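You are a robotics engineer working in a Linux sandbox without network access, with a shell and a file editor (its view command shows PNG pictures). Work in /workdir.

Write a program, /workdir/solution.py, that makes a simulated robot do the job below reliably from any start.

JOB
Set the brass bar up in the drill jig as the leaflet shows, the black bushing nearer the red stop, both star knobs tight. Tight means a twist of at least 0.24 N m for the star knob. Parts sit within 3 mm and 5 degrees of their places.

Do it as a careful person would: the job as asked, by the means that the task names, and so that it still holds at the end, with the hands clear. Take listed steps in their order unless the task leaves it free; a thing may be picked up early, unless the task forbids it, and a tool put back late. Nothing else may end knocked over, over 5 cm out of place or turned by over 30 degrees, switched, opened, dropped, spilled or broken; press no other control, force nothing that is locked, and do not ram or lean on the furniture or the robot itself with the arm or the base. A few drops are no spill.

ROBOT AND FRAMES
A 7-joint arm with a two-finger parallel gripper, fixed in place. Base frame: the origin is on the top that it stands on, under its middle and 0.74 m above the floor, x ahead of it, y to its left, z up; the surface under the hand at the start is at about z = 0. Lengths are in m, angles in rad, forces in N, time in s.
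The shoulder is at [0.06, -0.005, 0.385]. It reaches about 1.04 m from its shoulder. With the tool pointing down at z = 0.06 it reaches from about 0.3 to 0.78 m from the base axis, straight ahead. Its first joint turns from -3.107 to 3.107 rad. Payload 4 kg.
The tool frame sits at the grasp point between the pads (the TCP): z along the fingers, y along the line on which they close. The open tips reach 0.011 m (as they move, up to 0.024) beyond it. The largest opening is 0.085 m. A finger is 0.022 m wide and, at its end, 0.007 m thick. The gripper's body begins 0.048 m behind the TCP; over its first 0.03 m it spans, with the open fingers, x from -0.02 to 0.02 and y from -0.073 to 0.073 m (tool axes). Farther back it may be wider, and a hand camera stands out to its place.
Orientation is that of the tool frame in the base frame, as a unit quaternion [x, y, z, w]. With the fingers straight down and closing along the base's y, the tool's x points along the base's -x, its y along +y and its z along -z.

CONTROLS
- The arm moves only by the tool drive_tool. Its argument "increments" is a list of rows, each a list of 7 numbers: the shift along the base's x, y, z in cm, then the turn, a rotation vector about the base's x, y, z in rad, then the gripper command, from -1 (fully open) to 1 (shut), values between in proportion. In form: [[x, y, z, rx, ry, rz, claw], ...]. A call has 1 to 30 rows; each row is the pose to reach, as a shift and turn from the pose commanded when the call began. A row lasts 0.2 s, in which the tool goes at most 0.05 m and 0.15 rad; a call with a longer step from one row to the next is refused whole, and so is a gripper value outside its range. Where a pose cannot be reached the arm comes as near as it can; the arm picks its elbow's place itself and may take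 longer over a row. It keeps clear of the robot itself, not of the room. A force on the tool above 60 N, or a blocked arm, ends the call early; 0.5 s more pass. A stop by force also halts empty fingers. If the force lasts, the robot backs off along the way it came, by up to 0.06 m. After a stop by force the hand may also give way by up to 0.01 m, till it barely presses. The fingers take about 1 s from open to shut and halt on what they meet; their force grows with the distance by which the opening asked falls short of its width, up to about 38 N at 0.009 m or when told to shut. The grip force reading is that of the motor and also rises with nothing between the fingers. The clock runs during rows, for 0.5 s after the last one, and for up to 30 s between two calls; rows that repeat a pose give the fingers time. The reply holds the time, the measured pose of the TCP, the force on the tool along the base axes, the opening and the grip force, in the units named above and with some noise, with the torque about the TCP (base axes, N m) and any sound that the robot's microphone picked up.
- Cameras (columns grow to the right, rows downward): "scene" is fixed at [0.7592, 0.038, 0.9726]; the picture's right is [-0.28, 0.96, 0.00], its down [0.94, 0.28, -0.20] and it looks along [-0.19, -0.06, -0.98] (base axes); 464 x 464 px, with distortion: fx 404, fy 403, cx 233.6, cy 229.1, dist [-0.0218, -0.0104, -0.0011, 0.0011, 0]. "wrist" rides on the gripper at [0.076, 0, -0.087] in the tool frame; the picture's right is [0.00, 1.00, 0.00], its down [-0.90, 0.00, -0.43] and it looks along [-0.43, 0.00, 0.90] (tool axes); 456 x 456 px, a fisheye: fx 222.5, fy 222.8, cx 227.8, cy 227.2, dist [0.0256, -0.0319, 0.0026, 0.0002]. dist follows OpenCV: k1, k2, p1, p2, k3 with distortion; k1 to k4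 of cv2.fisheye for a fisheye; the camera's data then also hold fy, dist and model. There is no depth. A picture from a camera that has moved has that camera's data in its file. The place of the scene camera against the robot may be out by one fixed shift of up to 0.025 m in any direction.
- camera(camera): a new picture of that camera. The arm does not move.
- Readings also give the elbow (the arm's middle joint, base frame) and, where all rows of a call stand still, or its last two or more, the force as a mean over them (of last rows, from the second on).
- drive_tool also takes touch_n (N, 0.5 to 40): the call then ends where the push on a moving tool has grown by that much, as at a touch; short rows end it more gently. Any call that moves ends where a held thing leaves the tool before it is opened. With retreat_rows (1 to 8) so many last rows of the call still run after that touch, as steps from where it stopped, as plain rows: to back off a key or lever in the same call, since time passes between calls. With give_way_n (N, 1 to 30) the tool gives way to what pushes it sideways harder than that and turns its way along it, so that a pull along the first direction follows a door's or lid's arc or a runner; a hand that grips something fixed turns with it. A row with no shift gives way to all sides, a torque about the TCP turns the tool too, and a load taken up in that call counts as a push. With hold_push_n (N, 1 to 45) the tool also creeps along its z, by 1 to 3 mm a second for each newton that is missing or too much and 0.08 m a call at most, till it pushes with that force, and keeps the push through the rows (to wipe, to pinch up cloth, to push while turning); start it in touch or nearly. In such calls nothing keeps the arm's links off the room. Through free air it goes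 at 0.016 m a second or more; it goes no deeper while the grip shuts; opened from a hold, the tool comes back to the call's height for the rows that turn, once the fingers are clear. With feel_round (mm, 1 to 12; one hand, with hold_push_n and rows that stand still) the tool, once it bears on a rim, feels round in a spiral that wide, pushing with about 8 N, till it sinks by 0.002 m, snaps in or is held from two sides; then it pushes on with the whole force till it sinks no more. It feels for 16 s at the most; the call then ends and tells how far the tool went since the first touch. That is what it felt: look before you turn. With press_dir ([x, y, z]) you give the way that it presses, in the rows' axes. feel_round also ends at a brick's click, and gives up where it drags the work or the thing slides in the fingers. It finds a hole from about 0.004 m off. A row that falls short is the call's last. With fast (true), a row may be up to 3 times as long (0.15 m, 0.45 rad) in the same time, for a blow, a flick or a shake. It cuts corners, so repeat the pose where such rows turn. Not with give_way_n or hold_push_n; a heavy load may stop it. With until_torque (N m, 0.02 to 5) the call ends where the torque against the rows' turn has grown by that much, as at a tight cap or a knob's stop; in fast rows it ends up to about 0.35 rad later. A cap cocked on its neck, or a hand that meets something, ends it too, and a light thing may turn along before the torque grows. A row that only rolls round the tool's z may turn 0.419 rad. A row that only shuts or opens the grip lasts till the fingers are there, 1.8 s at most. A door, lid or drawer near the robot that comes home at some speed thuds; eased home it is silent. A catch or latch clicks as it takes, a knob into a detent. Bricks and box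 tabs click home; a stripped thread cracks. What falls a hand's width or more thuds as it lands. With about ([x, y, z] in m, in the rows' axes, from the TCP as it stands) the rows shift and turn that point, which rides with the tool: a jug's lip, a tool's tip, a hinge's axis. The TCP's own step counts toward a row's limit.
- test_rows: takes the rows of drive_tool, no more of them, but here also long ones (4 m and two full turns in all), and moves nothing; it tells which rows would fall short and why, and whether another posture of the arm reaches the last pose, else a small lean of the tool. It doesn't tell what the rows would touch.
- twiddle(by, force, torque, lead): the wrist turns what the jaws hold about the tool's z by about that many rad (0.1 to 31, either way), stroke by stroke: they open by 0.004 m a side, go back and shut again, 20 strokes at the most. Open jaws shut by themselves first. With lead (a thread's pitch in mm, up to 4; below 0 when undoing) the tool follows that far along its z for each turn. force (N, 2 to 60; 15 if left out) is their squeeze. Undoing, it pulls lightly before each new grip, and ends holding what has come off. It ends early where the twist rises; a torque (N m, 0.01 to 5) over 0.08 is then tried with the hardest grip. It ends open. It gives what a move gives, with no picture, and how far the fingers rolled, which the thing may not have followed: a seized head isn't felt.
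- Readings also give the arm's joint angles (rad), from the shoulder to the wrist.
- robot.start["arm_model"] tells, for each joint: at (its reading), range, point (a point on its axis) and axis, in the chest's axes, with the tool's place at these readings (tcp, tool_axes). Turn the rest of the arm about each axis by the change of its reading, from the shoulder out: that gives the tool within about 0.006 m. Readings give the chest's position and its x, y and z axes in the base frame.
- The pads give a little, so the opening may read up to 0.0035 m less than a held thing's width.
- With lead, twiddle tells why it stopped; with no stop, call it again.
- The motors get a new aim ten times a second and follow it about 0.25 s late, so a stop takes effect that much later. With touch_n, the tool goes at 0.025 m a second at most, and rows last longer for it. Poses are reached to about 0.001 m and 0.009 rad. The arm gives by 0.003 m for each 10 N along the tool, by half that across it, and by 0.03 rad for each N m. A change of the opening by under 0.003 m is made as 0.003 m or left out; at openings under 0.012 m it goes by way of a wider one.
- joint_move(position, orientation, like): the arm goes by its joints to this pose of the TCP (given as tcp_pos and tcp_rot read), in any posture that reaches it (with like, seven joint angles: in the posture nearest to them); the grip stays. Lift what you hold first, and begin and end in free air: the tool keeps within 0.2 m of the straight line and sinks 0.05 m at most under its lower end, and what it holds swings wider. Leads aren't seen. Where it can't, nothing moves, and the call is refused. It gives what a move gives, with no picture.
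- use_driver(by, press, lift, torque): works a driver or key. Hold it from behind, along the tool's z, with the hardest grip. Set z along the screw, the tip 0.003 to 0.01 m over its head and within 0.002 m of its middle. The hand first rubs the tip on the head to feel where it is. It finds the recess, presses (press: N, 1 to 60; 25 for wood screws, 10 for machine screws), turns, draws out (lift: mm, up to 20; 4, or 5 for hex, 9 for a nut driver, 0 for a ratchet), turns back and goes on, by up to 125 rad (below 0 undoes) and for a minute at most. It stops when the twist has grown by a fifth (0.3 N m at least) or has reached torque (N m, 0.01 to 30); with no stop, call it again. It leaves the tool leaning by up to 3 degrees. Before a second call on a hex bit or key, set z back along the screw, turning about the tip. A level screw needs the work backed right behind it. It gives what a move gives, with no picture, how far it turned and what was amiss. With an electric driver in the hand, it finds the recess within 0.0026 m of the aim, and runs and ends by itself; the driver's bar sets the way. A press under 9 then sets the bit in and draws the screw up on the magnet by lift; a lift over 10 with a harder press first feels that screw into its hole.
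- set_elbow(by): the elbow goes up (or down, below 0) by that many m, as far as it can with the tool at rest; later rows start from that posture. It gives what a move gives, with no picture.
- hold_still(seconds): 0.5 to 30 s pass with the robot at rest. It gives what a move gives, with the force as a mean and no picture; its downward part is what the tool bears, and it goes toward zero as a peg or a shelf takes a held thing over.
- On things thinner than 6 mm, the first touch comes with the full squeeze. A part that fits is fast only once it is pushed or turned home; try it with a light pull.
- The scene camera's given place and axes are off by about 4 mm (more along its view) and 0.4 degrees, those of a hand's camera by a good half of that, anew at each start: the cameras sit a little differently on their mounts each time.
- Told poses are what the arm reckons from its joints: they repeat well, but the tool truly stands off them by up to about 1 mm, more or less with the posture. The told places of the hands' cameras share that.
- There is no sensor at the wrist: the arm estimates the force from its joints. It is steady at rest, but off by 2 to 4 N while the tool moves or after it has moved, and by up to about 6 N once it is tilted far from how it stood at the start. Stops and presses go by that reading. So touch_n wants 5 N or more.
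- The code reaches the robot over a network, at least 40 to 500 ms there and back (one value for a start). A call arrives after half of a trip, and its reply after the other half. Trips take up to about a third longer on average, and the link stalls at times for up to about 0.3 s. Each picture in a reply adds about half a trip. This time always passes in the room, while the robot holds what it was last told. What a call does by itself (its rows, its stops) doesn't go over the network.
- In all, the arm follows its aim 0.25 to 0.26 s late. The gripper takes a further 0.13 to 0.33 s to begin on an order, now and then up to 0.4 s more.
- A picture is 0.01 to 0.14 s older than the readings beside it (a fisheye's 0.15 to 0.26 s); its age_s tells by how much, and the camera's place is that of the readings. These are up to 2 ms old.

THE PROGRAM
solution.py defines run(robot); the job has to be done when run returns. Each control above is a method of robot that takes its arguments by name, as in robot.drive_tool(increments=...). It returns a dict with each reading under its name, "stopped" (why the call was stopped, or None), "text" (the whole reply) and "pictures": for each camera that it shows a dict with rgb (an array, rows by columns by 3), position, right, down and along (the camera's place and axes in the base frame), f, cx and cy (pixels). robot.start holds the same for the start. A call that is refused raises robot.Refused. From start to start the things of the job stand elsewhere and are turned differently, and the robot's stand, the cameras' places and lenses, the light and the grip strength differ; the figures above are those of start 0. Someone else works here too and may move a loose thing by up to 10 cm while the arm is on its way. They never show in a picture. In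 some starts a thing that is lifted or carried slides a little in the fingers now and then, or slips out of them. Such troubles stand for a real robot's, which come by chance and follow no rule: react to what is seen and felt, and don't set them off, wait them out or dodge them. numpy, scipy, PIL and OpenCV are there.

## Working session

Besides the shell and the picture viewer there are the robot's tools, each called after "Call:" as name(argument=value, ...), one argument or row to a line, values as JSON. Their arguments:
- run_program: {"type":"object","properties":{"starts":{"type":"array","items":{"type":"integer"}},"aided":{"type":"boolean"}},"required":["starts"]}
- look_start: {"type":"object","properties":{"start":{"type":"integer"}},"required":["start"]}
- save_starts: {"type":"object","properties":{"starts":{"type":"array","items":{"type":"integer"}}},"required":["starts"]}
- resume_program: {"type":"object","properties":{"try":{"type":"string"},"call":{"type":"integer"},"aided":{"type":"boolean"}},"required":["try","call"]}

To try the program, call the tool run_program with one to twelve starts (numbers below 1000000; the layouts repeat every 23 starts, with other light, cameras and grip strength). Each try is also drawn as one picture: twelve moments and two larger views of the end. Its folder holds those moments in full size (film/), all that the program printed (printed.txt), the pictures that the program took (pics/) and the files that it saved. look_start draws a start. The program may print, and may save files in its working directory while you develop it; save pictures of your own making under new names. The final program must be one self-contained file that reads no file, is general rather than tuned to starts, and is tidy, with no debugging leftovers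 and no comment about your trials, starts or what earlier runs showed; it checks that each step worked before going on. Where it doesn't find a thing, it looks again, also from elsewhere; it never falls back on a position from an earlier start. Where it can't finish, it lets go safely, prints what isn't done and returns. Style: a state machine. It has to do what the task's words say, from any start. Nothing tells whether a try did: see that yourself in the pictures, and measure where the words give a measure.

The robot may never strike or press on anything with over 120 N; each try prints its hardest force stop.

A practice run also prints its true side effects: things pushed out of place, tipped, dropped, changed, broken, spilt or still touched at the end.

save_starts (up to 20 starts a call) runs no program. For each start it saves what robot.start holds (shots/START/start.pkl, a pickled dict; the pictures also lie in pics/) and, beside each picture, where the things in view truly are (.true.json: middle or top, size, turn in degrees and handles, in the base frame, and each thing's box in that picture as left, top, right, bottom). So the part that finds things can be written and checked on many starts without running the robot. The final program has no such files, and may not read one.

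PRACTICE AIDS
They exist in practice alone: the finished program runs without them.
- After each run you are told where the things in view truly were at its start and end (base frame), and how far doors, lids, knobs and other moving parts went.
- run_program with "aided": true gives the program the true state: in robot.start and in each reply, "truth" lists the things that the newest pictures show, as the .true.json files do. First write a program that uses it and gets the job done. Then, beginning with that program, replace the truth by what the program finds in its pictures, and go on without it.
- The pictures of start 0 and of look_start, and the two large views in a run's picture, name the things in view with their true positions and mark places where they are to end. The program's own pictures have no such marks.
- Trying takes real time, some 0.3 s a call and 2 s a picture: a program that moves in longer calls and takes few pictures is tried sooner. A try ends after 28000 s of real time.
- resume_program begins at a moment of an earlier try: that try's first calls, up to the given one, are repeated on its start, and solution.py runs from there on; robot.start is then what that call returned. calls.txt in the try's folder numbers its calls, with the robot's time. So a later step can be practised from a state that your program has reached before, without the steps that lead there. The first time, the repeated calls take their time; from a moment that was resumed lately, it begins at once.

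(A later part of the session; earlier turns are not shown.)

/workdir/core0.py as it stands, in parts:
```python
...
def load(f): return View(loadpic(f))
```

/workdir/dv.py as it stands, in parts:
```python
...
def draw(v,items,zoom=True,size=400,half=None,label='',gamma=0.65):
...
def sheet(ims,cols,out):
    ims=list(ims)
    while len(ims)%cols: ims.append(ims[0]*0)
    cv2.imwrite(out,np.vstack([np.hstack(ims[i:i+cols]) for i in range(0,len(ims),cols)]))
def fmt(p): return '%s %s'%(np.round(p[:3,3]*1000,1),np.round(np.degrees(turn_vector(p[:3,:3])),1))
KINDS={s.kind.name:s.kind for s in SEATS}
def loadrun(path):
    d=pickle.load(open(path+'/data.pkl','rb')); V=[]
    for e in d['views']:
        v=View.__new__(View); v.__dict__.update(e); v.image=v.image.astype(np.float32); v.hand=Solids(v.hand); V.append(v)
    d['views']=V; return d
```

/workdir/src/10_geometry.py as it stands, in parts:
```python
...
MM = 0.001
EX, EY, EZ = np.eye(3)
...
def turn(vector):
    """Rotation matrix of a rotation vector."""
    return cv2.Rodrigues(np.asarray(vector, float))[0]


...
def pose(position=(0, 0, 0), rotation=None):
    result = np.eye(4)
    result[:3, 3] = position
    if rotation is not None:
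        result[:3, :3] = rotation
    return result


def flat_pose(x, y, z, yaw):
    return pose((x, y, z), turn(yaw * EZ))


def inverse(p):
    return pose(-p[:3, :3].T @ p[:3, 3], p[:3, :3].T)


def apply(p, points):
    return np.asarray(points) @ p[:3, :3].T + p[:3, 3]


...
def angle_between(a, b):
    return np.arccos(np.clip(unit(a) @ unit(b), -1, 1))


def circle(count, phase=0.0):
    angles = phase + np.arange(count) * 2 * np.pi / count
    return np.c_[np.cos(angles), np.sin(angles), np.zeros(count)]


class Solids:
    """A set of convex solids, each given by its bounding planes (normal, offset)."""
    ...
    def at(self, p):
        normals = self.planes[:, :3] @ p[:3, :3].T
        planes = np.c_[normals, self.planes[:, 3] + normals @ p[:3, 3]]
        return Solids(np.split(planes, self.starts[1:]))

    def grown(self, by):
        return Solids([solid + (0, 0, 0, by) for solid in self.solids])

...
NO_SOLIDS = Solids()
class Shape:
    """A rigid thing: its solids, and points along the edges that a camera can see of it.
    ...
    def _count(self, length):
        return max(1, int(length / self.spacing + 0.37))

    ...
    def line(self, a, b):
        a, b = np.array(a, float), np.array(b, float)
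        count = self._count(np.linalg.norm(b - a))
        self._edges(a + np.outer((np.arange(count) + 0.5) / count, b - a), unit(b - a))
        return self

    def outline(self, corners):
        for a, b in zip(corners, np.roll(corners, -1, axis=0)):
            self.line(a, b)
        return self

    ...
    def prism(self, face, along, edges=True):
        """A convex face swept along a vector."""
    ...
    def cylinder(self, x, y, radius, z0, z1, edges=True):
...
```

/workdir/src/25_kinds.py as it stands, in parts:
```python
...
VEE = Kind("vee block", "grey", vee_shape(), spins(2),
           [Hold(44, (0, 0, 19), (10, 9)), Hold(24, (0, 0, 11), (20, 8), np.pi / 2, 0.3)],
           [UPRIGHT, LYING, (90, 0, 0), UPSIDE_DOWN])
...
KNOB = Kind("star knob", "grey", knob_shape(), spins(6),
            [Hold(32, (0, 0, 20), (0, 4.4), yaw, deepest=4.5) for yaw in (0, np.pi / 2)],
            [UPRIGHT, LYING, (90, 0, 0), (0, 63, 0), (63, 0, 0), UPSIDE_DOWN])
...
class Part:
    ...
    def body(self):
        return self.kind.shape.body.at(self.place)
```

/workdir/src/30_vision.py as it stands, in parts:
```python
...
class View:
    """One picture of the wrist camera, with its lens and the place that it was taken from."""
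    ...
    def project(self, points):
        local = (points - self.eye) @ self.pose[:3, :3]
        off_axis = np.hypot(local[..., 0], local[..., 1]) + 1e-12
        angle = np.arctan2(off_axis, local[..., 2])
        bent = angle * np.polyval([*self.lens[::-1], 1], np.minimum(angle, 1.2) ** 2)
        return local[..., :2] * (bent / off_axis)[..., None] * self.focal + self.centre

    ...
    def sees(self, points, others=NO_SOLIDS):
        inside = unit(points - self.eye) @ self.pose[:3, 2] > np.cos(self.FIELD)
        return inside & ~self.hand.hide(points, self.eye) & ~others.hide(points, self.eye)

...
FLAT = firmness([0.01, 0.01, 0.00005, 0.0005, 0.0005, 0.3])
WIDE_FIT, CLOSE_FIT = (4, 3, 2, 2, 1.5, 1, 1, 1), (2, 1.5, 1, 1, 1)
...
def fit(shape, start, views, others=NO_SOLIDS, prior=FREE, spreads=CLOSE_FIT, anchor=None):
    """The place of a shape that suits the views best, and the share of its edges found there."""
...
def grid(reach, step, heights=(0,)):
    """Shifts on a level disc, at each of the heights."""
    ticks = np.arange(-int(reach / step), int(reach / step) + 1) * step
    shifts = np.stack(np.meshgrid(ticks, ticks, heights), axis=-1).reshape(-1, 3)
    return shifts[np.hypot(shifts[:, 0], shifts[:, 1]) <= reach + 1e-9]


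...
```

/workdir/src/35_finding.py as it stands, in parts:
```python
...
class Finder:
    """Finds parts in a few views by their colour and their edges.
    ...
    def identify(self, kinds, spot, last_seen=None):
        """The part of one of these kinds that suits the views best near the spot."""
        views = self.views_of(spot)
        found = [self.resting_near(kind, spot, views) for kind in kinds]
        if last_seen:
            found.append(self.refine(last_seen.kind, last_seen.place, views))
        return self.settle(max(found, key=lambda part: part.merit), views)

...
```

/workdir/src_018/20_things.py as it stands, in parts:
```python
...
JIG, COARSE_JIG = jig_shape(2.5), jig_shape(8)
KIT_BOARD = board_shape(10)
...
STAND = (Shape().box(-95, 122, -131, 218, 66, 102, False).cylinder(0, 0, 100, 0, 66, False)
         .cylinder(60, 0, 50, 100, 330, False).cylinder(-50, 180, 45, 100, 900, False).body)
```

View /workdir/o.png

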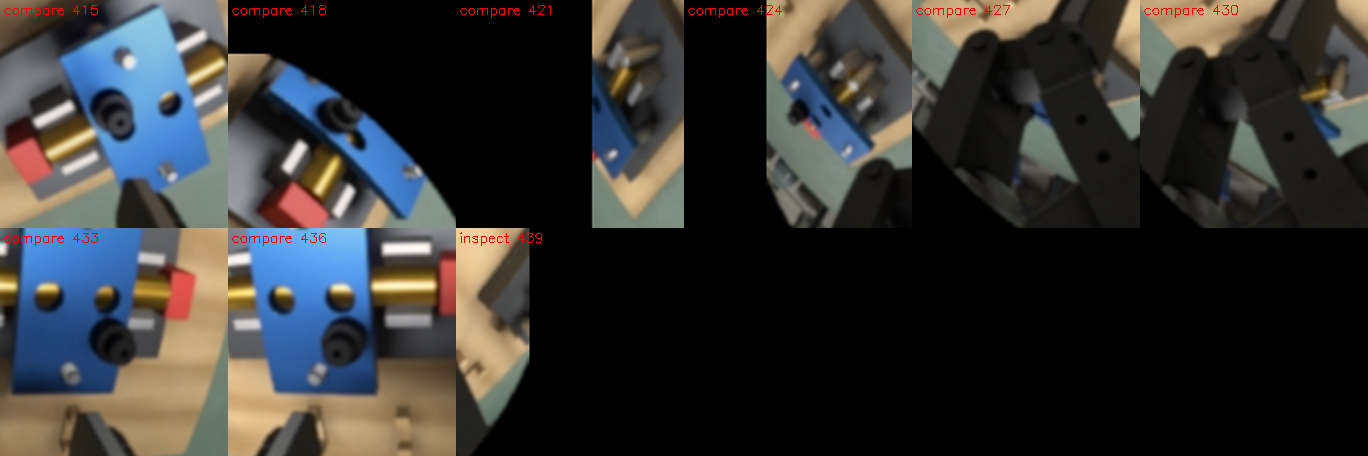

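```bash
cd /workdir && export OMP_NUM_THREADS=1 OPENBLAS_NUM_THREADS=1; cat h8.py; cut -c1-200 runs/022_start36/log.txt | grep -v "stroke\|search: found \[\]" | tail -32 | head -14; sed -n 1,211p src/10_geometry.py
```

```text
from dv import *
old={v.call:v for v in loadrun('runs/018_start8')['views']}
ims=[]
for v in loadrun(sys.argv[1])['views']:
    e=old[int(v.state[3:])]; v.pose=v.told; e.pose=e.told
    print(difference(v.pose,e.pose)*1000)
    px=np.stack(np.meshgrid(np.arange(456.),np.arange(456.)),-1)
    rays=v.rays(px); depth=np.minimum((v.eye[2]-0.01)/np.maximum(-rays[...,2],0.01),0.6)
    o=cv2.remap(e.image,e.project(v.eye+rays*depth[...,None]).astype(np.float32),None,cv2.INTER_LINEAR)
    m=o.mean(2)>40
    g=np.median((v.image[m]+1)/(o[m]+1),axis=0); print(g); o=o*g
    k=cv2.getStructuringElement(cv2.MORPH_CROSS,(3,3))
    ex=np.maximum(v.image-cv2.dilate(o,k),cv2.erode(o,k)-v.image).max(2)/(o.mean(2)+25)
    ims+=[np.clip(v.image[:,:,::-1],0,255).astype(np.uint8),cv2.applyColorMap(np.clip(ex*255/0.2,0,255).astype(np.uint8),cv2.COLORMAP_INFERNO)]
ims=[cv2.resize(i,(380,380),interpolation=cv2.INTER_AREA) for i in ims]
sheet(ims[:16],4,'o.png')
776|1771 inspect: inspect star knob [218.5 -20.5  21.1] [ 62.3  73.5 -62.1] 0.17 0.13 T[-0.6  1.3 -1.3]/90
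776|1771 inspect: gone
776|1771 inspect: found []
782|1788 search: found [('star ', 0.24, 0.18, 'T[-0.2  0.8 -1.3]/90')]
788|1801 inspect: inspect star knob [219.1 -20.   21.1] [ 63.5  72.9 -63.3] 0.18 0.14 T[-0.4  1.8 -1.3]/90
788|1801 inspect: gone
788|1801 inspect: found []
847|1937 search: found [('star ', 0.23, 0.18, 'T[-118.2 -322.5   -7.5]/90')]
854|1953 inspect: inspect star knob [ 106.3 -373.5    8. ] [-48.4  49.3  79. ] 0.07 0.03 T[-115.1 -328.    -8.1]/90
854|1953 inspect: gone
854|1953 inspect: found []
910|2127 search: found [('black', 0.34, 0.22, 'T[-414.4  178.8  -66.1]/0')]
916|2159 inspect: inspect vee block [-430.9  168.1   29.8] [  0.1 179.9   0.1] 0.16 0.11 T[-385.9  169.   -26.1]/0
916|2159 inspect: gone
from dataclasses import dataclass
from functools import cached_property
from itertools import product

import cv2
import numpy as np
from scipy.spatial import KDTree
from scipy.spatial.transform import Rotation

MM = 0.001
EX, EY, EZ = np.eye(3)


# ---------------------------------------------------------------- poses and shapes

def unit(v):
    return v / (np.linalg.norm(v, axis=-1, keepdims=True) + 1e-12)


def turn(vector):
    """Rotation matrix of a rotation vector."""
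    return cv2.Rodrigues(np.asarray(vector, float))[0]


def turn_vector(matrix):
    return Rotation.from_matrix(matrix).as_rotvec()


def pose(position=(0, 0, 0), rotation=None):
    result = np.eye(4)
    result[:3, 3] = position
    if rotation is not None:
        result[:3, :3] = rotation
    return result


def flat_pose(x, y, z, yaw):
    return pose((x, y, z), turn(yaw * EZ))


def inverse(p):
    return pose(-p[:3, :3].T @ p[:3, 3], p[:3, :3].T)


def apply(p, points):
    return np.asarray(points) @ p[:3, :3].T + p[:3, 3]


def shifted(p, by):
    return pose(p[:3, 3] + by, p[:3, :3])


def nudged(p, step):
    """The pose shifted by step[:3] and turned by step[3:] about its own origin."""
    return pose(p[:3, 3] + step[:3], turn(step[3:]) @ p[:3, :3])


def difference(a, b):
    """The step that nudges pose b into pose a."""
    return np.r_[a[:3, 3] - b[:3, 3], turn_vector(a[:3, :3] @ b[:3, :3].T)]


def angle_between(a, b):
    return np.arccos(np.clip(unit(a) @ unit(b), -1, 1))


def circle(count, phase=0.0):
    angles = phase + np.arange(count) * 2 * np.pi / count
    return np.c_[np.cos(angles), np.sin(angles), np.zeros(count)]


class Solids:
    """A set of convex solids, each given by its bounding planes (normal, offset)."""

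    def __init__(self, solids=()):
        self.solids = list(solids)
        self.planes = np.vstack(self.solids) if self.solids else np.zeros((0, 4))
        self.starts = np.cumsum([0] + [len(s) for s in self.solids[:-1]])

    def __add__(self, other):
        return Solids(self.solids + other.solids)

    def at(self, p):
        normals = self.planes[:, :3] @ p[:3, :3].T
        planes = np.c_[normals, self.planes[:, 3] + normals @ p[:3, 3]]
        return Solids(np.split(planes, self.starts[1:]))

    def grown(self, by):
        return Solids([solid + (0, 0, 0, by) for solid in self.solids])

    def distance(self, points):
        """Distance of each point from the nearest solid; below zero inside."""
        heights = self.planes[:, :3] @ points.T - self.planes[:, 3:]
        return np.maximum.reduceat(heights, self.starts).min(axis=0)

    def gap(self, points):
        """The least distance of any of the points."""
        low, high = points.min(axis=0), points.max(axis=0)
        normals, offsets = self.planes[:, :3], self.planes[:, 3]
        bounds = np.maximum.reduceat(np.minimum(normals * low, normals * high).sum(axis=1) - offsets,
                                     self.starts)
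        least = np.inf
        for i in bounds.argsort():
            if bounds[i] >= least:
                break
            solid = self.solids[i]
            least = min(least, (solid[:, :3] @ points.T - solid[:, 3:]).max(axis=0).min())
        return least

    def tops(self, points):
        """The height of the highest solid over or under each point, and 0 where there is none."""
        rise = self.planes[:, 2:3]
        reach = (self.planes[:, 3:] - self.planes[:, :2] @ points[:, :2].T) / np.where(rise, rise, 1e-9)
        top = np.minimum.reduceat(np.where(rise >= 0, reach, np.inf), self.starts)
        bottom = np.maximum.reduceat(np.where(rise < 0, reach, -1.0), self.starts)
        return np.where(top > bottom, top, 0).max(axis=0, initial=0)

    def hide(self, points, eye, slack=0.3 * MM):
        """Which points are hidden from the eye."""
        if not self.solids or not len(points):
            return np.zeros(len(points), bool)
        height = self.planes[:, :3] @ points.T - self.planes[:, 3:] + slack
        rate = self.planes[:, :3] @ (eye - points).T
        crossing = -height / np.where(np.abs(rate) < 1e-12, 1e-12, rate)
        enter = np.maximum.reduceat(np.where(rate < 0, crossing, 0.0), self.starts)
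        leave = np.minimum.reduceat(np.where(rate >= 0, crossing, 1.0), self.starts)
        return ((np.maximum(enter, 0) < np.minimum(leave, 1))).any(axis=0)


NO_SOLIDS = Solids()


class Shape:
    """A rigid thing: its solids, and points along the edges that a camera can see of it.

    Sizes are handed over in mm. Round pieces stand along the shape's z axis.
    """

    def __init__(self, spacing=2.0):
        self.spacing = spacing
        self.body = Solids()
        self.points = np.zeros((0, 3))
        self.tangents = np.zeros((0, 3))
        self.flanks = np.zeros((0, 5))      # a point of a cylinder's axis, its radius, the side
        self.hulls = []                     # the corners of each solid

    @cached_property
    def corners(self):
        return np.vstack(self.hulls)

    def _count(self, length):
        return max(1, int(length / self.spacing + 0.37))

    def _edges(self, points, tangents):
        self.points = np.vstack([self.points, points * MM])
        self.tangents = np.vstack([self.tangents, np.broadcast_to(tangents, points.shape)])

    def line(self, a, b):
        a, b = np.array(a, float), np.array(b, float)
        count = self._count(np.linalg.norm(b - a))
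        self._edges(a + np.outer((np.arange(count) + 0.5) / count, b - a), unit(b - a))
        return self

    def outline(self, corners):
        for a, b in zip(corners, np.roll(corners, -1, axis=0)):
            self.line(a, b)
        return self

    def ring(self, x, y, z, radius):
        spokes = circle(max(8, self._count(2 * np.pi * radius)))
        self._edges(spokes * radius + (x, y, z), np.cross(EZ, spokes))
        return self

    def prism(self, face, along, edges=True):
        """A convex face swept along a vector."""
        face, along = np.array(face, float), np.array(along, float)
        middle = face.mean(axis=0) + along / 2
        cap = unit(np.cross(face[1] - face[0], face[2] - face[1]))
        normals = np.vstack([unit(np.cross(np.roll(face, -1, axis=0) - face, along)), cap, cap])
        anchors = np.vstack([face, face[0], face[0] + along])
        normals *= np.sign(((anchors - middle) * normals).sum(axis=1))[:, None]
        self.body += Solids([np.c_[normals, (normals * anchors).sum(axis=1) * MM]])
        self.hulls.append(np.vstack([face, face + along]) * MM)
        if edges:
            self.outline(face).outline(face + along)
            for corner in face:
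                self.line(corner, corner + along)
        return self

    def box(self, x0, x1, y0, y1, z0, z1, edges=True):
        face = [(x0, y0, z0), (x1, y0, z0), (x1, y1, z0), (x0, y1, z0)]
        return self.prism(face, (0, 0, z1 - z0), edges)

    def cylinder(self, x, y, radius, z0, z1, edges=True):
        self.prism(circle(12) * radius + (x, y, z0), (0, 0, z1 - z0), edges=False)
        if edges:
            self.ring(x, y, z0, radius).ring(x, y, z1, radius)
            count = self._count(z1 - z0)
            rows = [(x * MM, y * MM, (z0 + (z1 - z0) * (i + 0.5) / count) * MM, radius * MM, side)
                    for i in range(count) for side in (-1, 1)]
            self.flanks = np.vstack([self.flanks, rows])
        return self

    def contour(self, eye):
        """Edge points and tangents for an eye given in the shape's frame, hidden ones too."""
        axis, radius, side = self.flanks[:, :3], self.flanks[:, 3:4], self.flanks[:, 4:]
        toward = (eye - axis) * (1, 1, 0)
        lean = np.minimum(radius / (np.linalg.norm(toward, axis=1, keepdims=True) + 1e-9), 1)
        out = lean * unit(toward) + side * np.sqrt(1 - lean ** 2) * np.cross(EZ, unit(toward))
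        return (np.vstack([self.points, axis + radius * out]),
                np.vstack([self.tangents, np.tile(EZ, (len(axis), 1))]))
```

```bash
cd /workdir && export OMP_NUM_THREADS=1 OPENBLAS_NUM_THREADS=1; cat src/20_things.py; cat > h9.py <<'E'
from dv import *
import builtins
builtins.log=lambda *a:None; builtins.off=lambda p:''
def finder_for(v,views,near,sort=Finder):
    parts=[Part(KINDS[n],p,seat=s is not None) for n,p,s in v.parts]
    parts=[p for p in parts if np.linalg.norm(p.middle-near)>0.02]
    floor=KIT_BOARD.body.at(v.board)+JIG.body.at(v.jig)+sum((p.body for p in parts if p.seat),NO_SOLIDS)
    screens=floor+sum((p.body for p in parts if not p.seat),NO_SOLIDS)+(Solids(v.furniture)+STAND).grown(6*MM)
    return sort(views,v.mat,floor,screens)
if __name__=='__main__':
  ims=[]
  for run,lo,hi,near in (('runs/022_start36',770,776,(218.5,-20.5,21)),('runs/022_start22',157,163,(252,-102,15)),('runs/022_start22',78,83,(-186,18,15)),('runs/022_start22',276,282,(45,0,45))):
    d=loadrun(run); V=[v for v in d['views'] if lo<=v.call<=hi][-2:]; v=V[0]; c=apply(v.board,np.array(near)*MM)
    kind=KNOB if near[0]>100 else VEE
    f=finder_for(v,V,c); p=f.identify([kind],c); print(fmt(inverse(v.board)@p.place),p.share,p.merit)
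    for w in V:
        ims.append(draw(w,[(kind.shape,p.place,f.screens)],size=330,half=35)); ims.append(draw(w,[(Shape().line((0,0,0),(0,0,1)),pose(p.middle),NO_SOLIDS)] if 0 else [(kind.shape,p.place,f.screens)],size=330,half=35,gamma=0.5))
        u=w.project(w.outline(kind.shape,p.place,f.screens)[0]); m=(u.min(0)+u.max(0))/2; k=330/70
        M=np.array([[k,0,165-k*m[0]],[0,k,165-k*m[1]]]); im=cv2.warpAffine(w.image[:,:,::-1].copy(),M,(330,330),flags=cv2.INTER_CUBIC); ims[-1]=(255*(np.clip(im,0,255)/255)**0.6).astype(np.uint8)
  sheet(ims,4,'o.png')
E
python h9.py
```

```text
# ---------------------------------------------------------------- the things on the bench
# The jig's frame lies on the bench top under the middle of the jig base; the red stop is at -x.

BOARD_TOP, BASE_TOP, DOWEL_TOP, POST_TOP, PLATE_TOP, STUD_TOP = 6, 26, 33, 65, 75, 84
BOARD = (-170, 430, -82, 168)
RACK = (378, 412, -41, 104, BOARD_TOP, 16)
PIN_SOCKET = (395, 83)


def jig_shape(spacing):
    shape = Shape(spacing).box(-88, 88, -54.9, 54.9, BOARD_TOP + 1, BASE_TOP - 0.3)
    shape.box(-80, -62.1, -13.7, 13.7, BASE_TOP, 59).ring(66.6, 0, BASE_TOP - 0.3, 5.2)
    for side in (-1, 1):
        shape.cylinder(0, 38 * side, 7.8, BASE_TOP, POST_TOP - 0.5)
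        shape.cylinder(0, 38 * side, 3.8, POST_TOP, STUD_TOP - 1.8)
        for x in (-45, 45):
            shape.cylinder(x, 14 * side, 2.4, BASE_TOP, DOWEL_TOP)
    return shape


def board_shape(spacing):
    x0, x1, y0, y1 = BOARD
    shape = Shape(spacing).box(*BOARD, 0, BOARD_TOP, edges=False).box(*RACK)
    shape.outline([(x, y, BOARD_TOP) for x, y in ((x0, y0), (x1, y0), (x1, y1), (x0, y1))])
    for x in (-35, 35):
        shape.box(x - 5, x + 5, 105, 145, BOARD_TOP, 21, edges=False)
    return shape


def leaflet_shape():
    """The leaflet leans on a rest. The space behind it is kept out of as well."""
    shape = Shape(12).prism([(-210, -99.9, 0), (-210, 97, 0), (-210, 50, 259)], (420, 0, 0), False)
    shape.box(-350, 500, 110, 600, 0, 260, edges=False)
    return shape.outline([(-210, -97, 5), (210, -97, 5), (210, 50, 259), (-210, 50, 259)])


def tub_shape():
    shape = Shape(10).box(-133.5, 133.5, -148.5, 148.5, 0, 99, edges=False)
    for side in (-1, 1):
        shape.line((133.5 * side, -125, 99), (133.5 * side, 125, 99))
        shape.line((-110, 148.5 * side, 99), (110, 148.5 * side, 99))
    return shape


def vee_shape():
    shape = Shape()
    for side in (-1, 1):
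        half = [(0, 0), (21.9 * side, 0), (21.9 * side, 29.8), (16 * side, 29.8), (0, 13.8)]
        shape.prism([(-11.9, y, z) for y, z in half], (23.8, 0, 0), edges=False)
    profile = [(-21.9, 0), (21.9, 0), (21.9, 29.8), (16, 29.8), (0, 13.8), (-16, 29.8), (-21.9, 29.8)]
    for x in (-11.85, 11.85):
        shape.outline([(x, y, z) for y, z in profile])
    for y, z in profile:
        shape.line((-11.9, y, z), (11.9, y, z))
    return shape


def plate_shape():
    shape = Shape(3).box(-28.85, 28.85, -51.9, 51.9, 0.2, 9.8)
    for z in (0.2, 9.8):
        for side in (-1, 1):
            shape.ring(15 * side, 0, z, 7.15).ring(0, 38 * side, z, 4.35)
    return shape


def bushing_shape(bore):
    return Shape(1.5).cylinder(0, 0, 6.7, 1, 10).cylinder(0, 0, 9.95, 10, 21.8).ring(0, 0, 21.8, bore)


def knob_shape():
    head = circle(6, np.pi / 6) * 17.45 + (0, 0, 14.8)
    return Shape().cylinder(0, 0, 9.2, 0, 14.8).prism(head, (0, 0, 10.4))


JIG, COARSE_JIG = jig_shape(2.5), jig_shape(8)
KIT_BOARD = board_shape(10)
LEAFLET, TUB = leaflet_shape(), tub_shape()
BENCH = Solids([np.array([[0.0, 0.0, 1.0, 0.0]])])
STAND = (Shape().box(-95, 122, -131, 218, 66, 102, False).cylinder(0, 0, 100, 0, 66, False)
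         .cylinder(60, 0, 50, 100, 330, False).cylinder(-50, 180, 45, 100, 900, False).body)
[218.7 -20.1  21.1] [ 63.1  73.1 -62.9] 0.1884810124129728 0.13685267131351955
[ 252.2 -102.    17.5] [90.  -3.7 -3.7] 0.167347465968563 0.1499070372862971
[-182.3   17.5    0.3] [0.1 0.  0.1] 0.15354055670832567 0.12397425240868738
[42.1  0.4 25.6] [0.1 0.  0.4] 0.06669252377097629 0.04082571755647871
```

View /workdir/o.png

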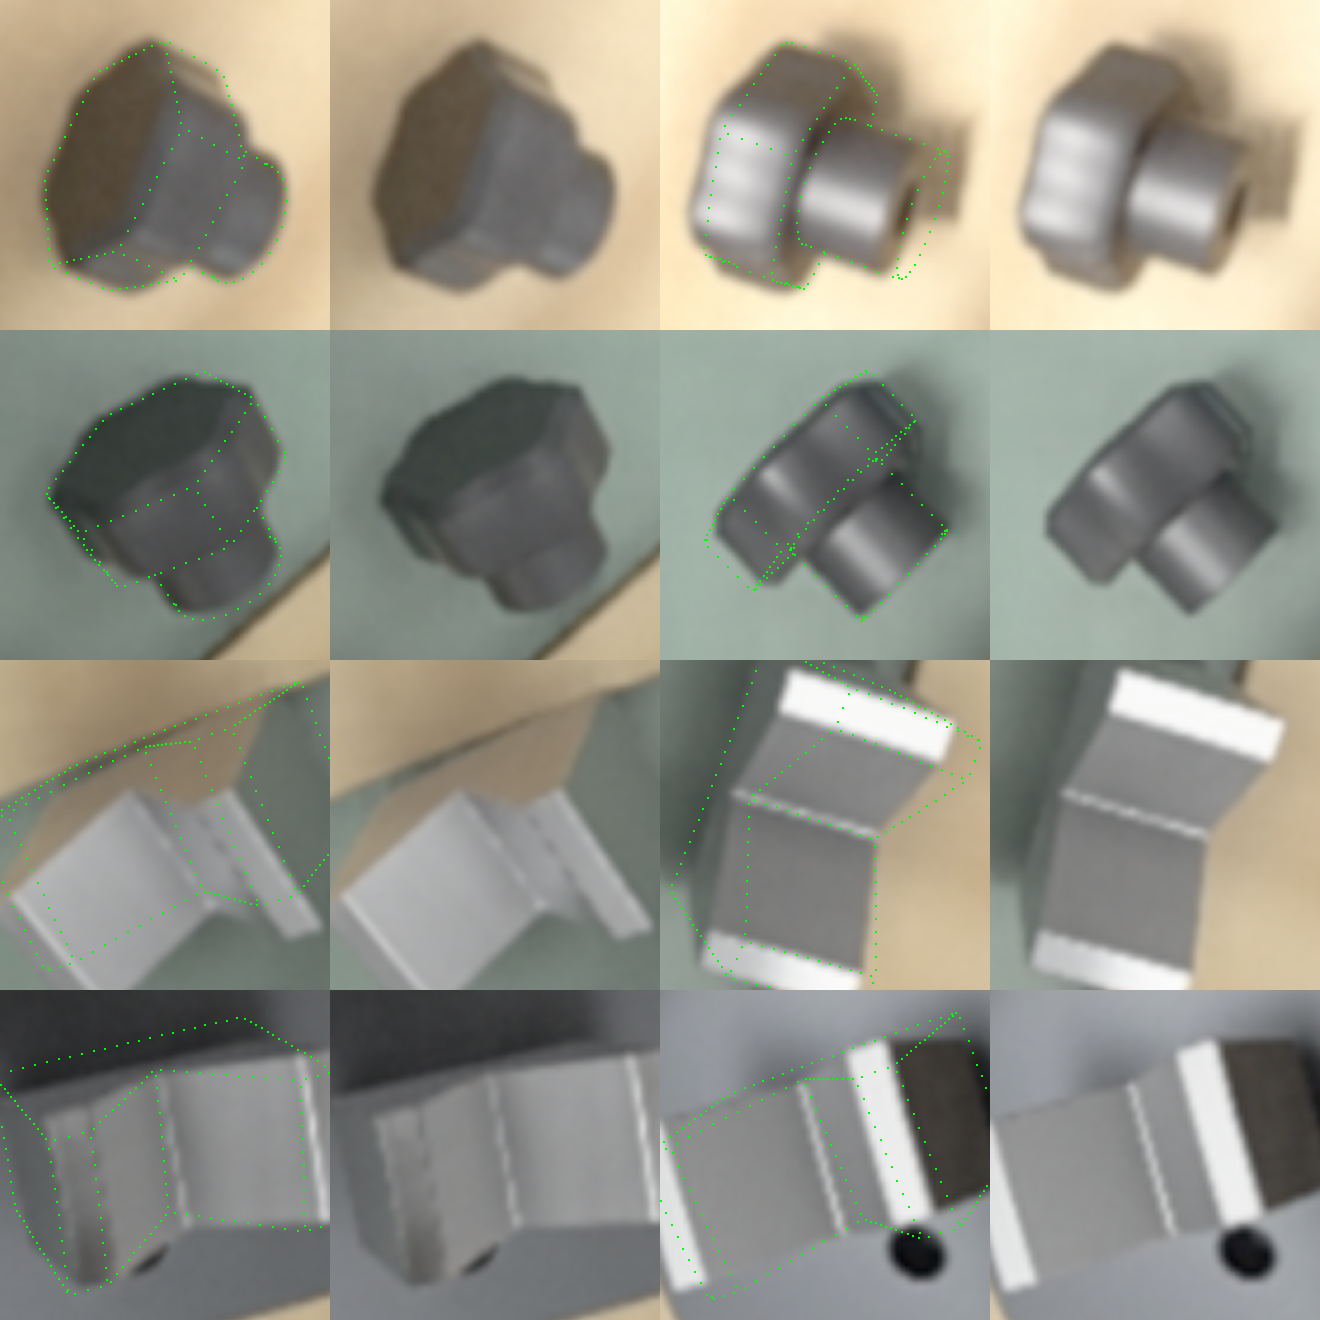

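```bash
cd /workdir && export OMP_NUM_THREADS=1 OPENBLAS_NUM_THREADS=1; cat > h10.py <<'E'
from h9 import *
ims=[]
d=loadrun('runs/022_start8')
V=[v for v in d['views'] if v.state in('pick','finish','inspect') and any(t['name']=='star knob' for t in v.truth)]
print([t for t in V[-1].truth if t['name']=='star knob'])
C=[]
for v in V:
    for t in v.truth:
        if t['name']=='star knob' and 'centre' in t:
            c=np.array(t['centre'])
            if v.sees(c+grid(0.02,0.01)).all(): C.append((np.linalg.norm(c-v.eye),v.call,v,t))
C.sort(key=lambda e:e[:2])
for dist,_,v,t in C[:12]:
    c=np.array(t['centre']); p=flat_pose(c[0],c[1],c[2]-0.0126,np.radians(t['yaw'])); p,s=fit(KNOB.shape,p,[v],prior=FLAT,spreads=WIDE_FIT)
    im=draw(v,[(KNOB.shape,p,NO_SOLIDS)],size=330,label='%.3f %.2f'%(dist,s),gamma=0.55); ims.append(im)
sheet(ims,4,'o.png')
E
python h10.py; diff <(sed -n '/def settle/,/def best_of/p' src_018/35_finding.py | head -12) /dev/null
```

```text
[{'name': 'star knob', 'centre': [0.414, -0.019, 0.088], 'size': [0.032, 0.032, 0.026], 'yaw': -98.0, 'tilt': 0, 'foot_top_z': [0.075, 0.101]}, {'name': 'star knob', 'centre': [0.468, -0.073, 0.088], 'size': [0.032, 0.032, 0.026], 'yaw': 127.0, 'tilt': 0, 'foot_top_z': [0.075, 0.101]}]
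1,10d0
<     def settle(self, part, views):
<         """The part laid flat on what is under it, unless that suits the views clearly worse."""
<         kind, rotation = part.kind, part.place[:3, :3]
<         ups = np.vstack([(rest @ kind.symmetries)[:, 2, :3] for rest in kind.rests]) @ rotation.T
<         level = kind.resting(turn(np.cross(ups[ups[:, 2].argmax()], EZ)) @ rotation)
<         foot = (*part.middle[:2], self.floor.tops(part.middle[None])[0])
<         flat = self.refine(kind, shifted(level, foot), views, FLAT)
<         return flat if flat.share > 0.88 * part.share else part
< 
<     def best_of(self, kind, spots, shifts, views):
```

View /workdir/o.png

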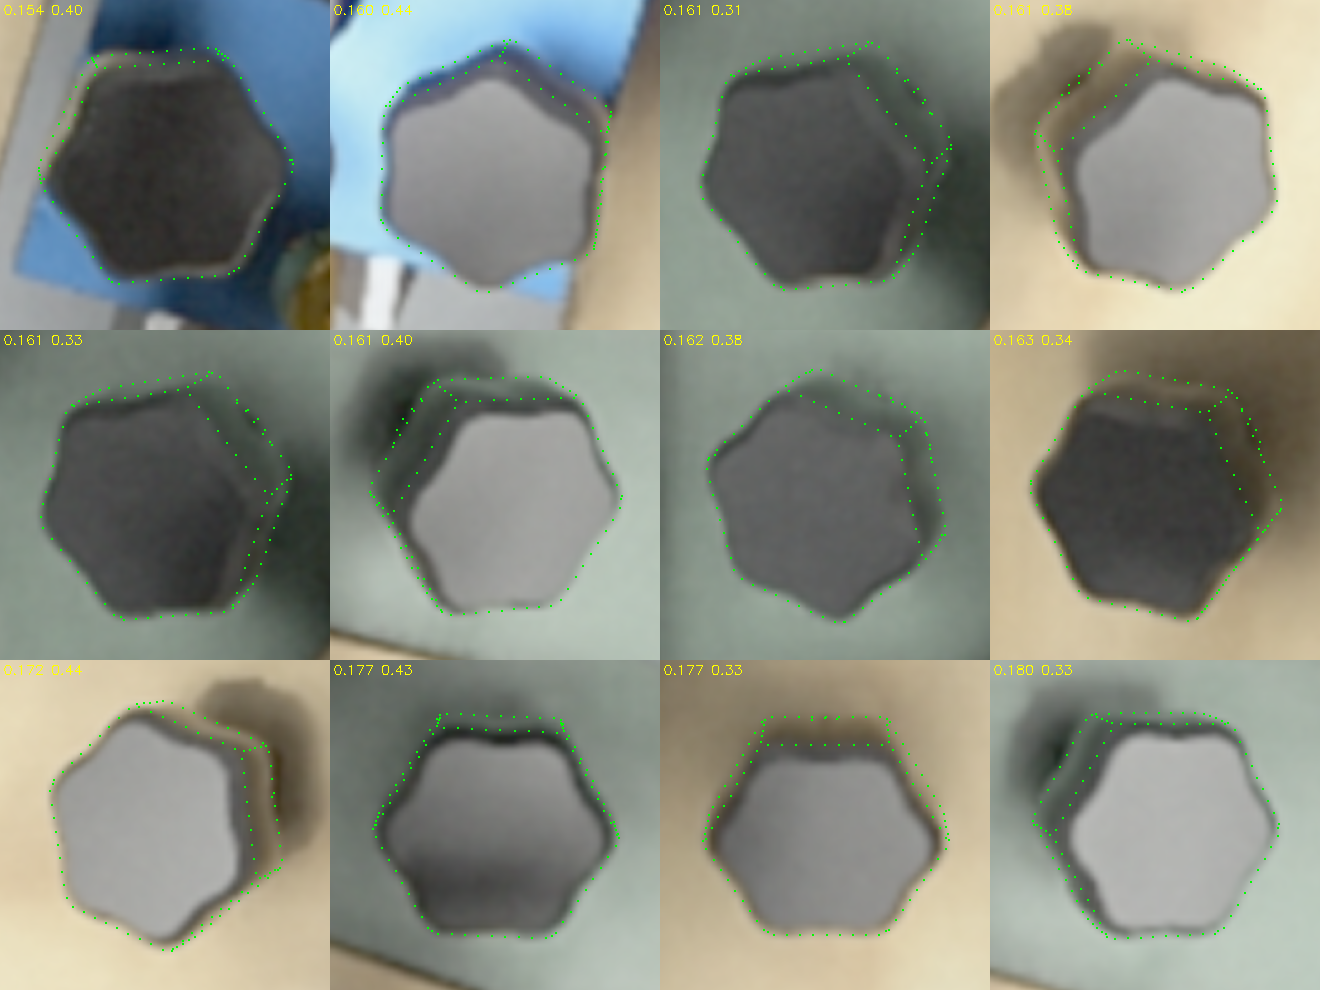

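```bash
cd /workdir && export OMP_NUM_THREADS=1 OPENBLAS_NUM_THREADS=1; nproc; free -g | head -2; ls -d runs/*/ | tr '\n' ' '; cat > r0.py <<'E'
# regression set: pairs of inspect views with the truth of what was aimed at
from h9 import *
import re
out=[]
for run in sorted(glob.glob('runs/0*_start*')):
    if not os.path.exists(run+'/data.pkl') or int(run[5:8])<int(sys.argv[1]): continue
    try: d=loadrun(run)
    except Exception as e: print(run,e); continue
    if not d['views'] or not hasattr(d['views'][0],'furniture') or not d['views'][-1].truth: continue
    for line in d['lines']:
        m=re.match(r'(\d+)\|\d+ inspect: inspect (.*?) \[(.*?)\] \[(.*?)\] ([\d.]+) ([\d.]+)',line)
        if not m: continue
        call=int(m[1]); V=[v for v in d['views'] if v.state=='inspect' and call-9<=v.call<=call][-2:]
        if len(V)<2: continue
        v=V[0]; kind=KINDS[m[2]]; place=v.board@pose(np.array(m[3].split(),float)*MM,turn(np.radians(np.array(m[4].split(),float))))
        mid=apply(place,kind.middle)
        P=[Part(KINDS[n],p) for n,p,s in v.parts if s is None]
        prior=min(P,key=lambda p:np.linalg.norm(p.middle-mid))
        T=[t for w in V for t in w.truth if t['name'] in KINDS and 'centre' in t]
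        t=min(T,key=lambda t:np.linalg.norm(t['centre']-prior.middle),default=None)
        if t and np.linalg.norm(t['centre']-prior.middle)>0.02: t=None
        E=[]
        for w in V:
            e=dict(w.__dict__); e['image']=w.image.astype(np.uint8); e['hand']=w.hand.solids; E.append(e)
        out.append(dict(run=run,call=call,views=E,prior=(prior.kind.name,prior.place),found=(kind.name,place,float(m[5]),float(m[6])),truth=t))
pickle.dump(out,open('reg.pkl','wb')); print(len(out))
from collections import Counter
print(Counter((c['truth']['name'],c['truth']['tilt']) if c['truth'] else None for c in out))
E
python r0.py 12
```

```text
1
               total        used        free      shared  buff/cache   available
Mem:               3           0           3           0           0           3
runs/002_start1/ runs/004_start10/ runs/005_start10/ runs/006_start0/ runs/007_start10/ runs/008_start4/ runs/008_start5/ runs/009_start0/ runs/010_start0/ runs/010_start3/ runs/011_start0/ runs/012_start0/ runs/013_start103/ runs/013_start106/ runs/013_start108/ runs/013_start110/ runs/013_start112/ runs/013_start113/ runs/013_start114/ runs/013_start93/ runs/013_start94/ runs/013_start96/ runs/013_start97/ runs/013_start98/ runs/014_start0/ runs/014_start3/ runs/014_start7/ runs/015_start0/ runs/015_start10/ runs/015_start3/ runs/015_start6/ runs/016_start0/ runs/016_start1/ runs/016_start2/ runs/016_start4/ runs/016_start5/ runs/016_start6/ runs/017_start11/ runs/017_start14/ runs/017_start16/ runs/017_start2/ runs/017_start21/ runs/017_start5/ runs/018_start11/ runs/018_start20/ runs/018_start22/ runs/018_start7/ runs/018_start8/ runs/018_start9/ runs/019_start8/ runs/020_start8/ runs/021_start8/ runs/022_start22/ runs/022_start26/ runs/022_start33/ runs/022_start35/ runs/022_start36/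 runs/022_start8/ 353
Counter({('vee block', 0): 67, ('star knob', 0): 65, None: 36, ('gold drill bushing', 0): 33, ('black drill bushing', 0): 29, ('bushing plate', 0): 20, ('brass bar', 0): 18, ('star knob', 90): 14, ('stop pin', 0): 9, ('brass bar', 180): 6, ('vee block', 15): 6, ('bushing plate', 5): 5, ('stop pin', 90): 5, ('vee block', 12): 4, ('vee block', 90): 4, ('star knob', 63): 4, ('bushing plate', 17): 3, ('vee block', 10): 2, ('vee block', 9): 2, ('brass bar', 2): 2, ('black drill bushing', 90): 2, ('gold drill bushing', 32): 2, ('gold drill bushing', 90): 2, ('brass bar', 131): 1, ('brass bar', 169): 1, ('vee block', 11): 1, ('bushing plate', 4): 1, ('vee block', 21): 1, ('star knob', 180): 1, ('brass bar', 6): 1, ('brass bar', 108): 1, ('brass bar', 7): 1, ('brass bar', 50): 1, ('gold drill bushing', 1): 1, ('star knob', 62): 1, ('brass bar', 90): 1})
```

```bash
cd /workdir && export OMP_NUM_THREADS=1 OPENBLAS_NUM_THREADS=1; cat >> h9.py <<'E'
def cases():
    C=pickle.load(open('reg.pkl','rb'))
    for c in C:
        V=[]
        for e in c['views']:
            v=View.__new__(View); v.__dict__.update(e); v.hand=Solids(v.hand); V.append(v)
        c['views']=V
    return C
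def live(c):
    V=[]
    for w in c['views']:
        v=View.__new__(View); v.__dict__.update(w.__dict__); v.image=w.image.astype(np.float32); V.append(v)
    return V
E
cat > r1.py <<'E'
from h9 import *
C=[c for c in cases() if c['truth'] and c['truth']['name']=='star knob' and c['found'][0]=='star knob']
up=[c for c in C if c['truth']['tilt']==0][::5]; tip=[c for c in C if c['truth']['tilt']>0]
for c in up+tip: c['V']=live(c); c['f']=finder_for(c['V'][0],c['V'],apply(c['found'][1],KNOB.middle)); c['p']=c['found'][1]
def star(R=16,a=1.15,z0=15,z1=24.6,hub=9.2,top=None,lobe=5,h0=0,hubtop=None,verticals=True):
    s=Shape(); s.cylinder(0,0,hub,h0,hubtop or z0)
    s.prism(circle(6,np.pi/6)*(R-a)/np.cos(np.pi/6)*0.99+(0,0,z0),(0,0,z1-z0),edges=False)
    ang=np.arange(48)*np.pi/24; r=R-a*np.cos(6*ang)
    for z,dr in ((z0,0),(z1,0))+(((26,top),) if top else ()): s.outline(circle(48)*(r-dr)[:,None]+(0,0,z))
    if verticals:
        count=s._count(z1-z0)
        for x,y,_ in circle(6,np.pi/6)*(R+a-lobe):
            s.flanks=np.vstack([s.flanks,[(x*MM,y*MM,(z0+(z1-z0)*(i+.5)/count)*MM,lobe*MM,side) for i in range(count) for side in(-1,1)]])
    return s
def score(shape,update=False):
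    out=[]
    for G in (up,tip):
        S=[]
        for c in G:
            p,s=fit(shape,c['p'],c['V'],c['f'].screens,Finder.RESTING,(2,2,1.5,1,1,1) if not update else WIDE_FIT); S.append(s)
            if update: c['p']=p
        out.append(np.mean(S))
    return np.round(out,3)
print('old',score(KNOB.shape,True)); P=dict(R=16,a=1.15,z0=15,z1=24.6,hub=9.2,lobe=5,h0=0)
print(score(star(**P),True),score(star(**P,top=1.4)),score(star(**P,verticals=False)))
best=score(star(**P)).sum()
for it in range(2):
  for k,dl in (('R',.25),('a',.2),('z0',.4),('z1',.4),('hub',.2),('h0',.4),('lobe',1.5)):
    for sg in (1,-1):
        moved=False
        while True:
            Q={**P,k:P[k]+sg*dl}; s=score(star(**Q))
            if s.sum()>best: best=s.sum(); P=Q; moved=True; print(k,round(Q[k],2),s,flush=True)
            else: break
        if moved: break
  best=score(star(**P),True).sum()
print(P); sh=star(**P)
for c in up[:6]+tip: print(c['run'],c['truth']['tilt'],np.round((apply(c['p'],(0,0,.013))-c['truth']['centre'])*1000,1),round(np.degrees(angle_between(c['p'][:3,2],EZ))))
sheet([draw(v,[(sh,c['p'],c['f'].screens)],size=270,gamma=0.55) for c in tip[::2]+up[:2] for v in c['V']][:20],5,'o.png')
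E
time python r1.py
```

```text
old [0.38 0.26]
[0.43 0.27] [0.37 0.26] [0.47 0.25]
a 0.95 [0.44 0.28]
z0 14.6 [0.44 0.29]
z0 14.2 [0.44 0.29]
z1 25.0 [0.43 0.3 ]
hub 9.4 [0.43 0.3 ]
hub 9.6 [0.43 0.31]
h0 0.4 [0.43 0.31]
z0 14.6 [0.44 0.31]
{'R': 16, 'a': 0.95, 'z0': 14.6, 'z1': 25.0, 'hub': 9.599999999999998, 'lobe': 5, 'h0': 0.4}
runs/015_start10 0 [-0.2  0.  -1.1] 1
runs/015_start3 0 [ 0.4 -0.3 -1.1] 1
runs/015_start6 0 [-0.2  0.1 -1.7] 2
runs/015_start6 0 [-0.8  0.5 -1.6] 0
runs/016_start0 0 [ 0.3 -0.  -0.4] 1
runs/016_start4 0 [-0.4 -0.5 -1.3] 1
runs/015_start6 63 [ 0.2 -0.2 -0.3] 61
runs/016_start4 90 [-0.7 -0.2 -0.6] 89
runs/016_start4 90 [ 0.  -0.3 -0.4] 87
runs/016_start4 90 [-0.3 -0.6 -0.1] 89
runs/016_start4 90 [ 0.1 -0.4  1. ] 88
runs/016_start4 90 [ 0.5 -0.   1.4] 94
runs/016_start4 90 [ 0.1 -0.2  0.6] 87
runs/016_start6 63 [-0.5  0.1  1.5] 64
runs/017_start14 180 [-0.6  0.4  0.9] 180
runs/017_start14 90 [-0.  -0.4  1.2] 87
runs/017_start2 63 [ 0.1  0.2 -0.3] 60
runs/017_start2 63 [ 0.2 -0.2  1.6] 63
runs/022_start22 90 [-0.8  0.7 -0. ] 88
runs/022_start22 90 [-1.  -0.2 -0.6] 88
runs/022_start22 90 [-0.8  0.  -0.8] 88
runs/022_start22 90 [-1.  -0.2 -1. ] 88
runs/022_start22 90 [-0.3  1.3 -0.4] 88
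runs/022_start33 62 [-0.3 -0.4 -0.8] 61
runs/022_start36 90 [-1.   0.2  0.1] 89
runs/022_start36 90 [-0.7  0.6 -0.5] 88
real	0m46.033s
user	0m45.417s
sys	0m0.572s
```

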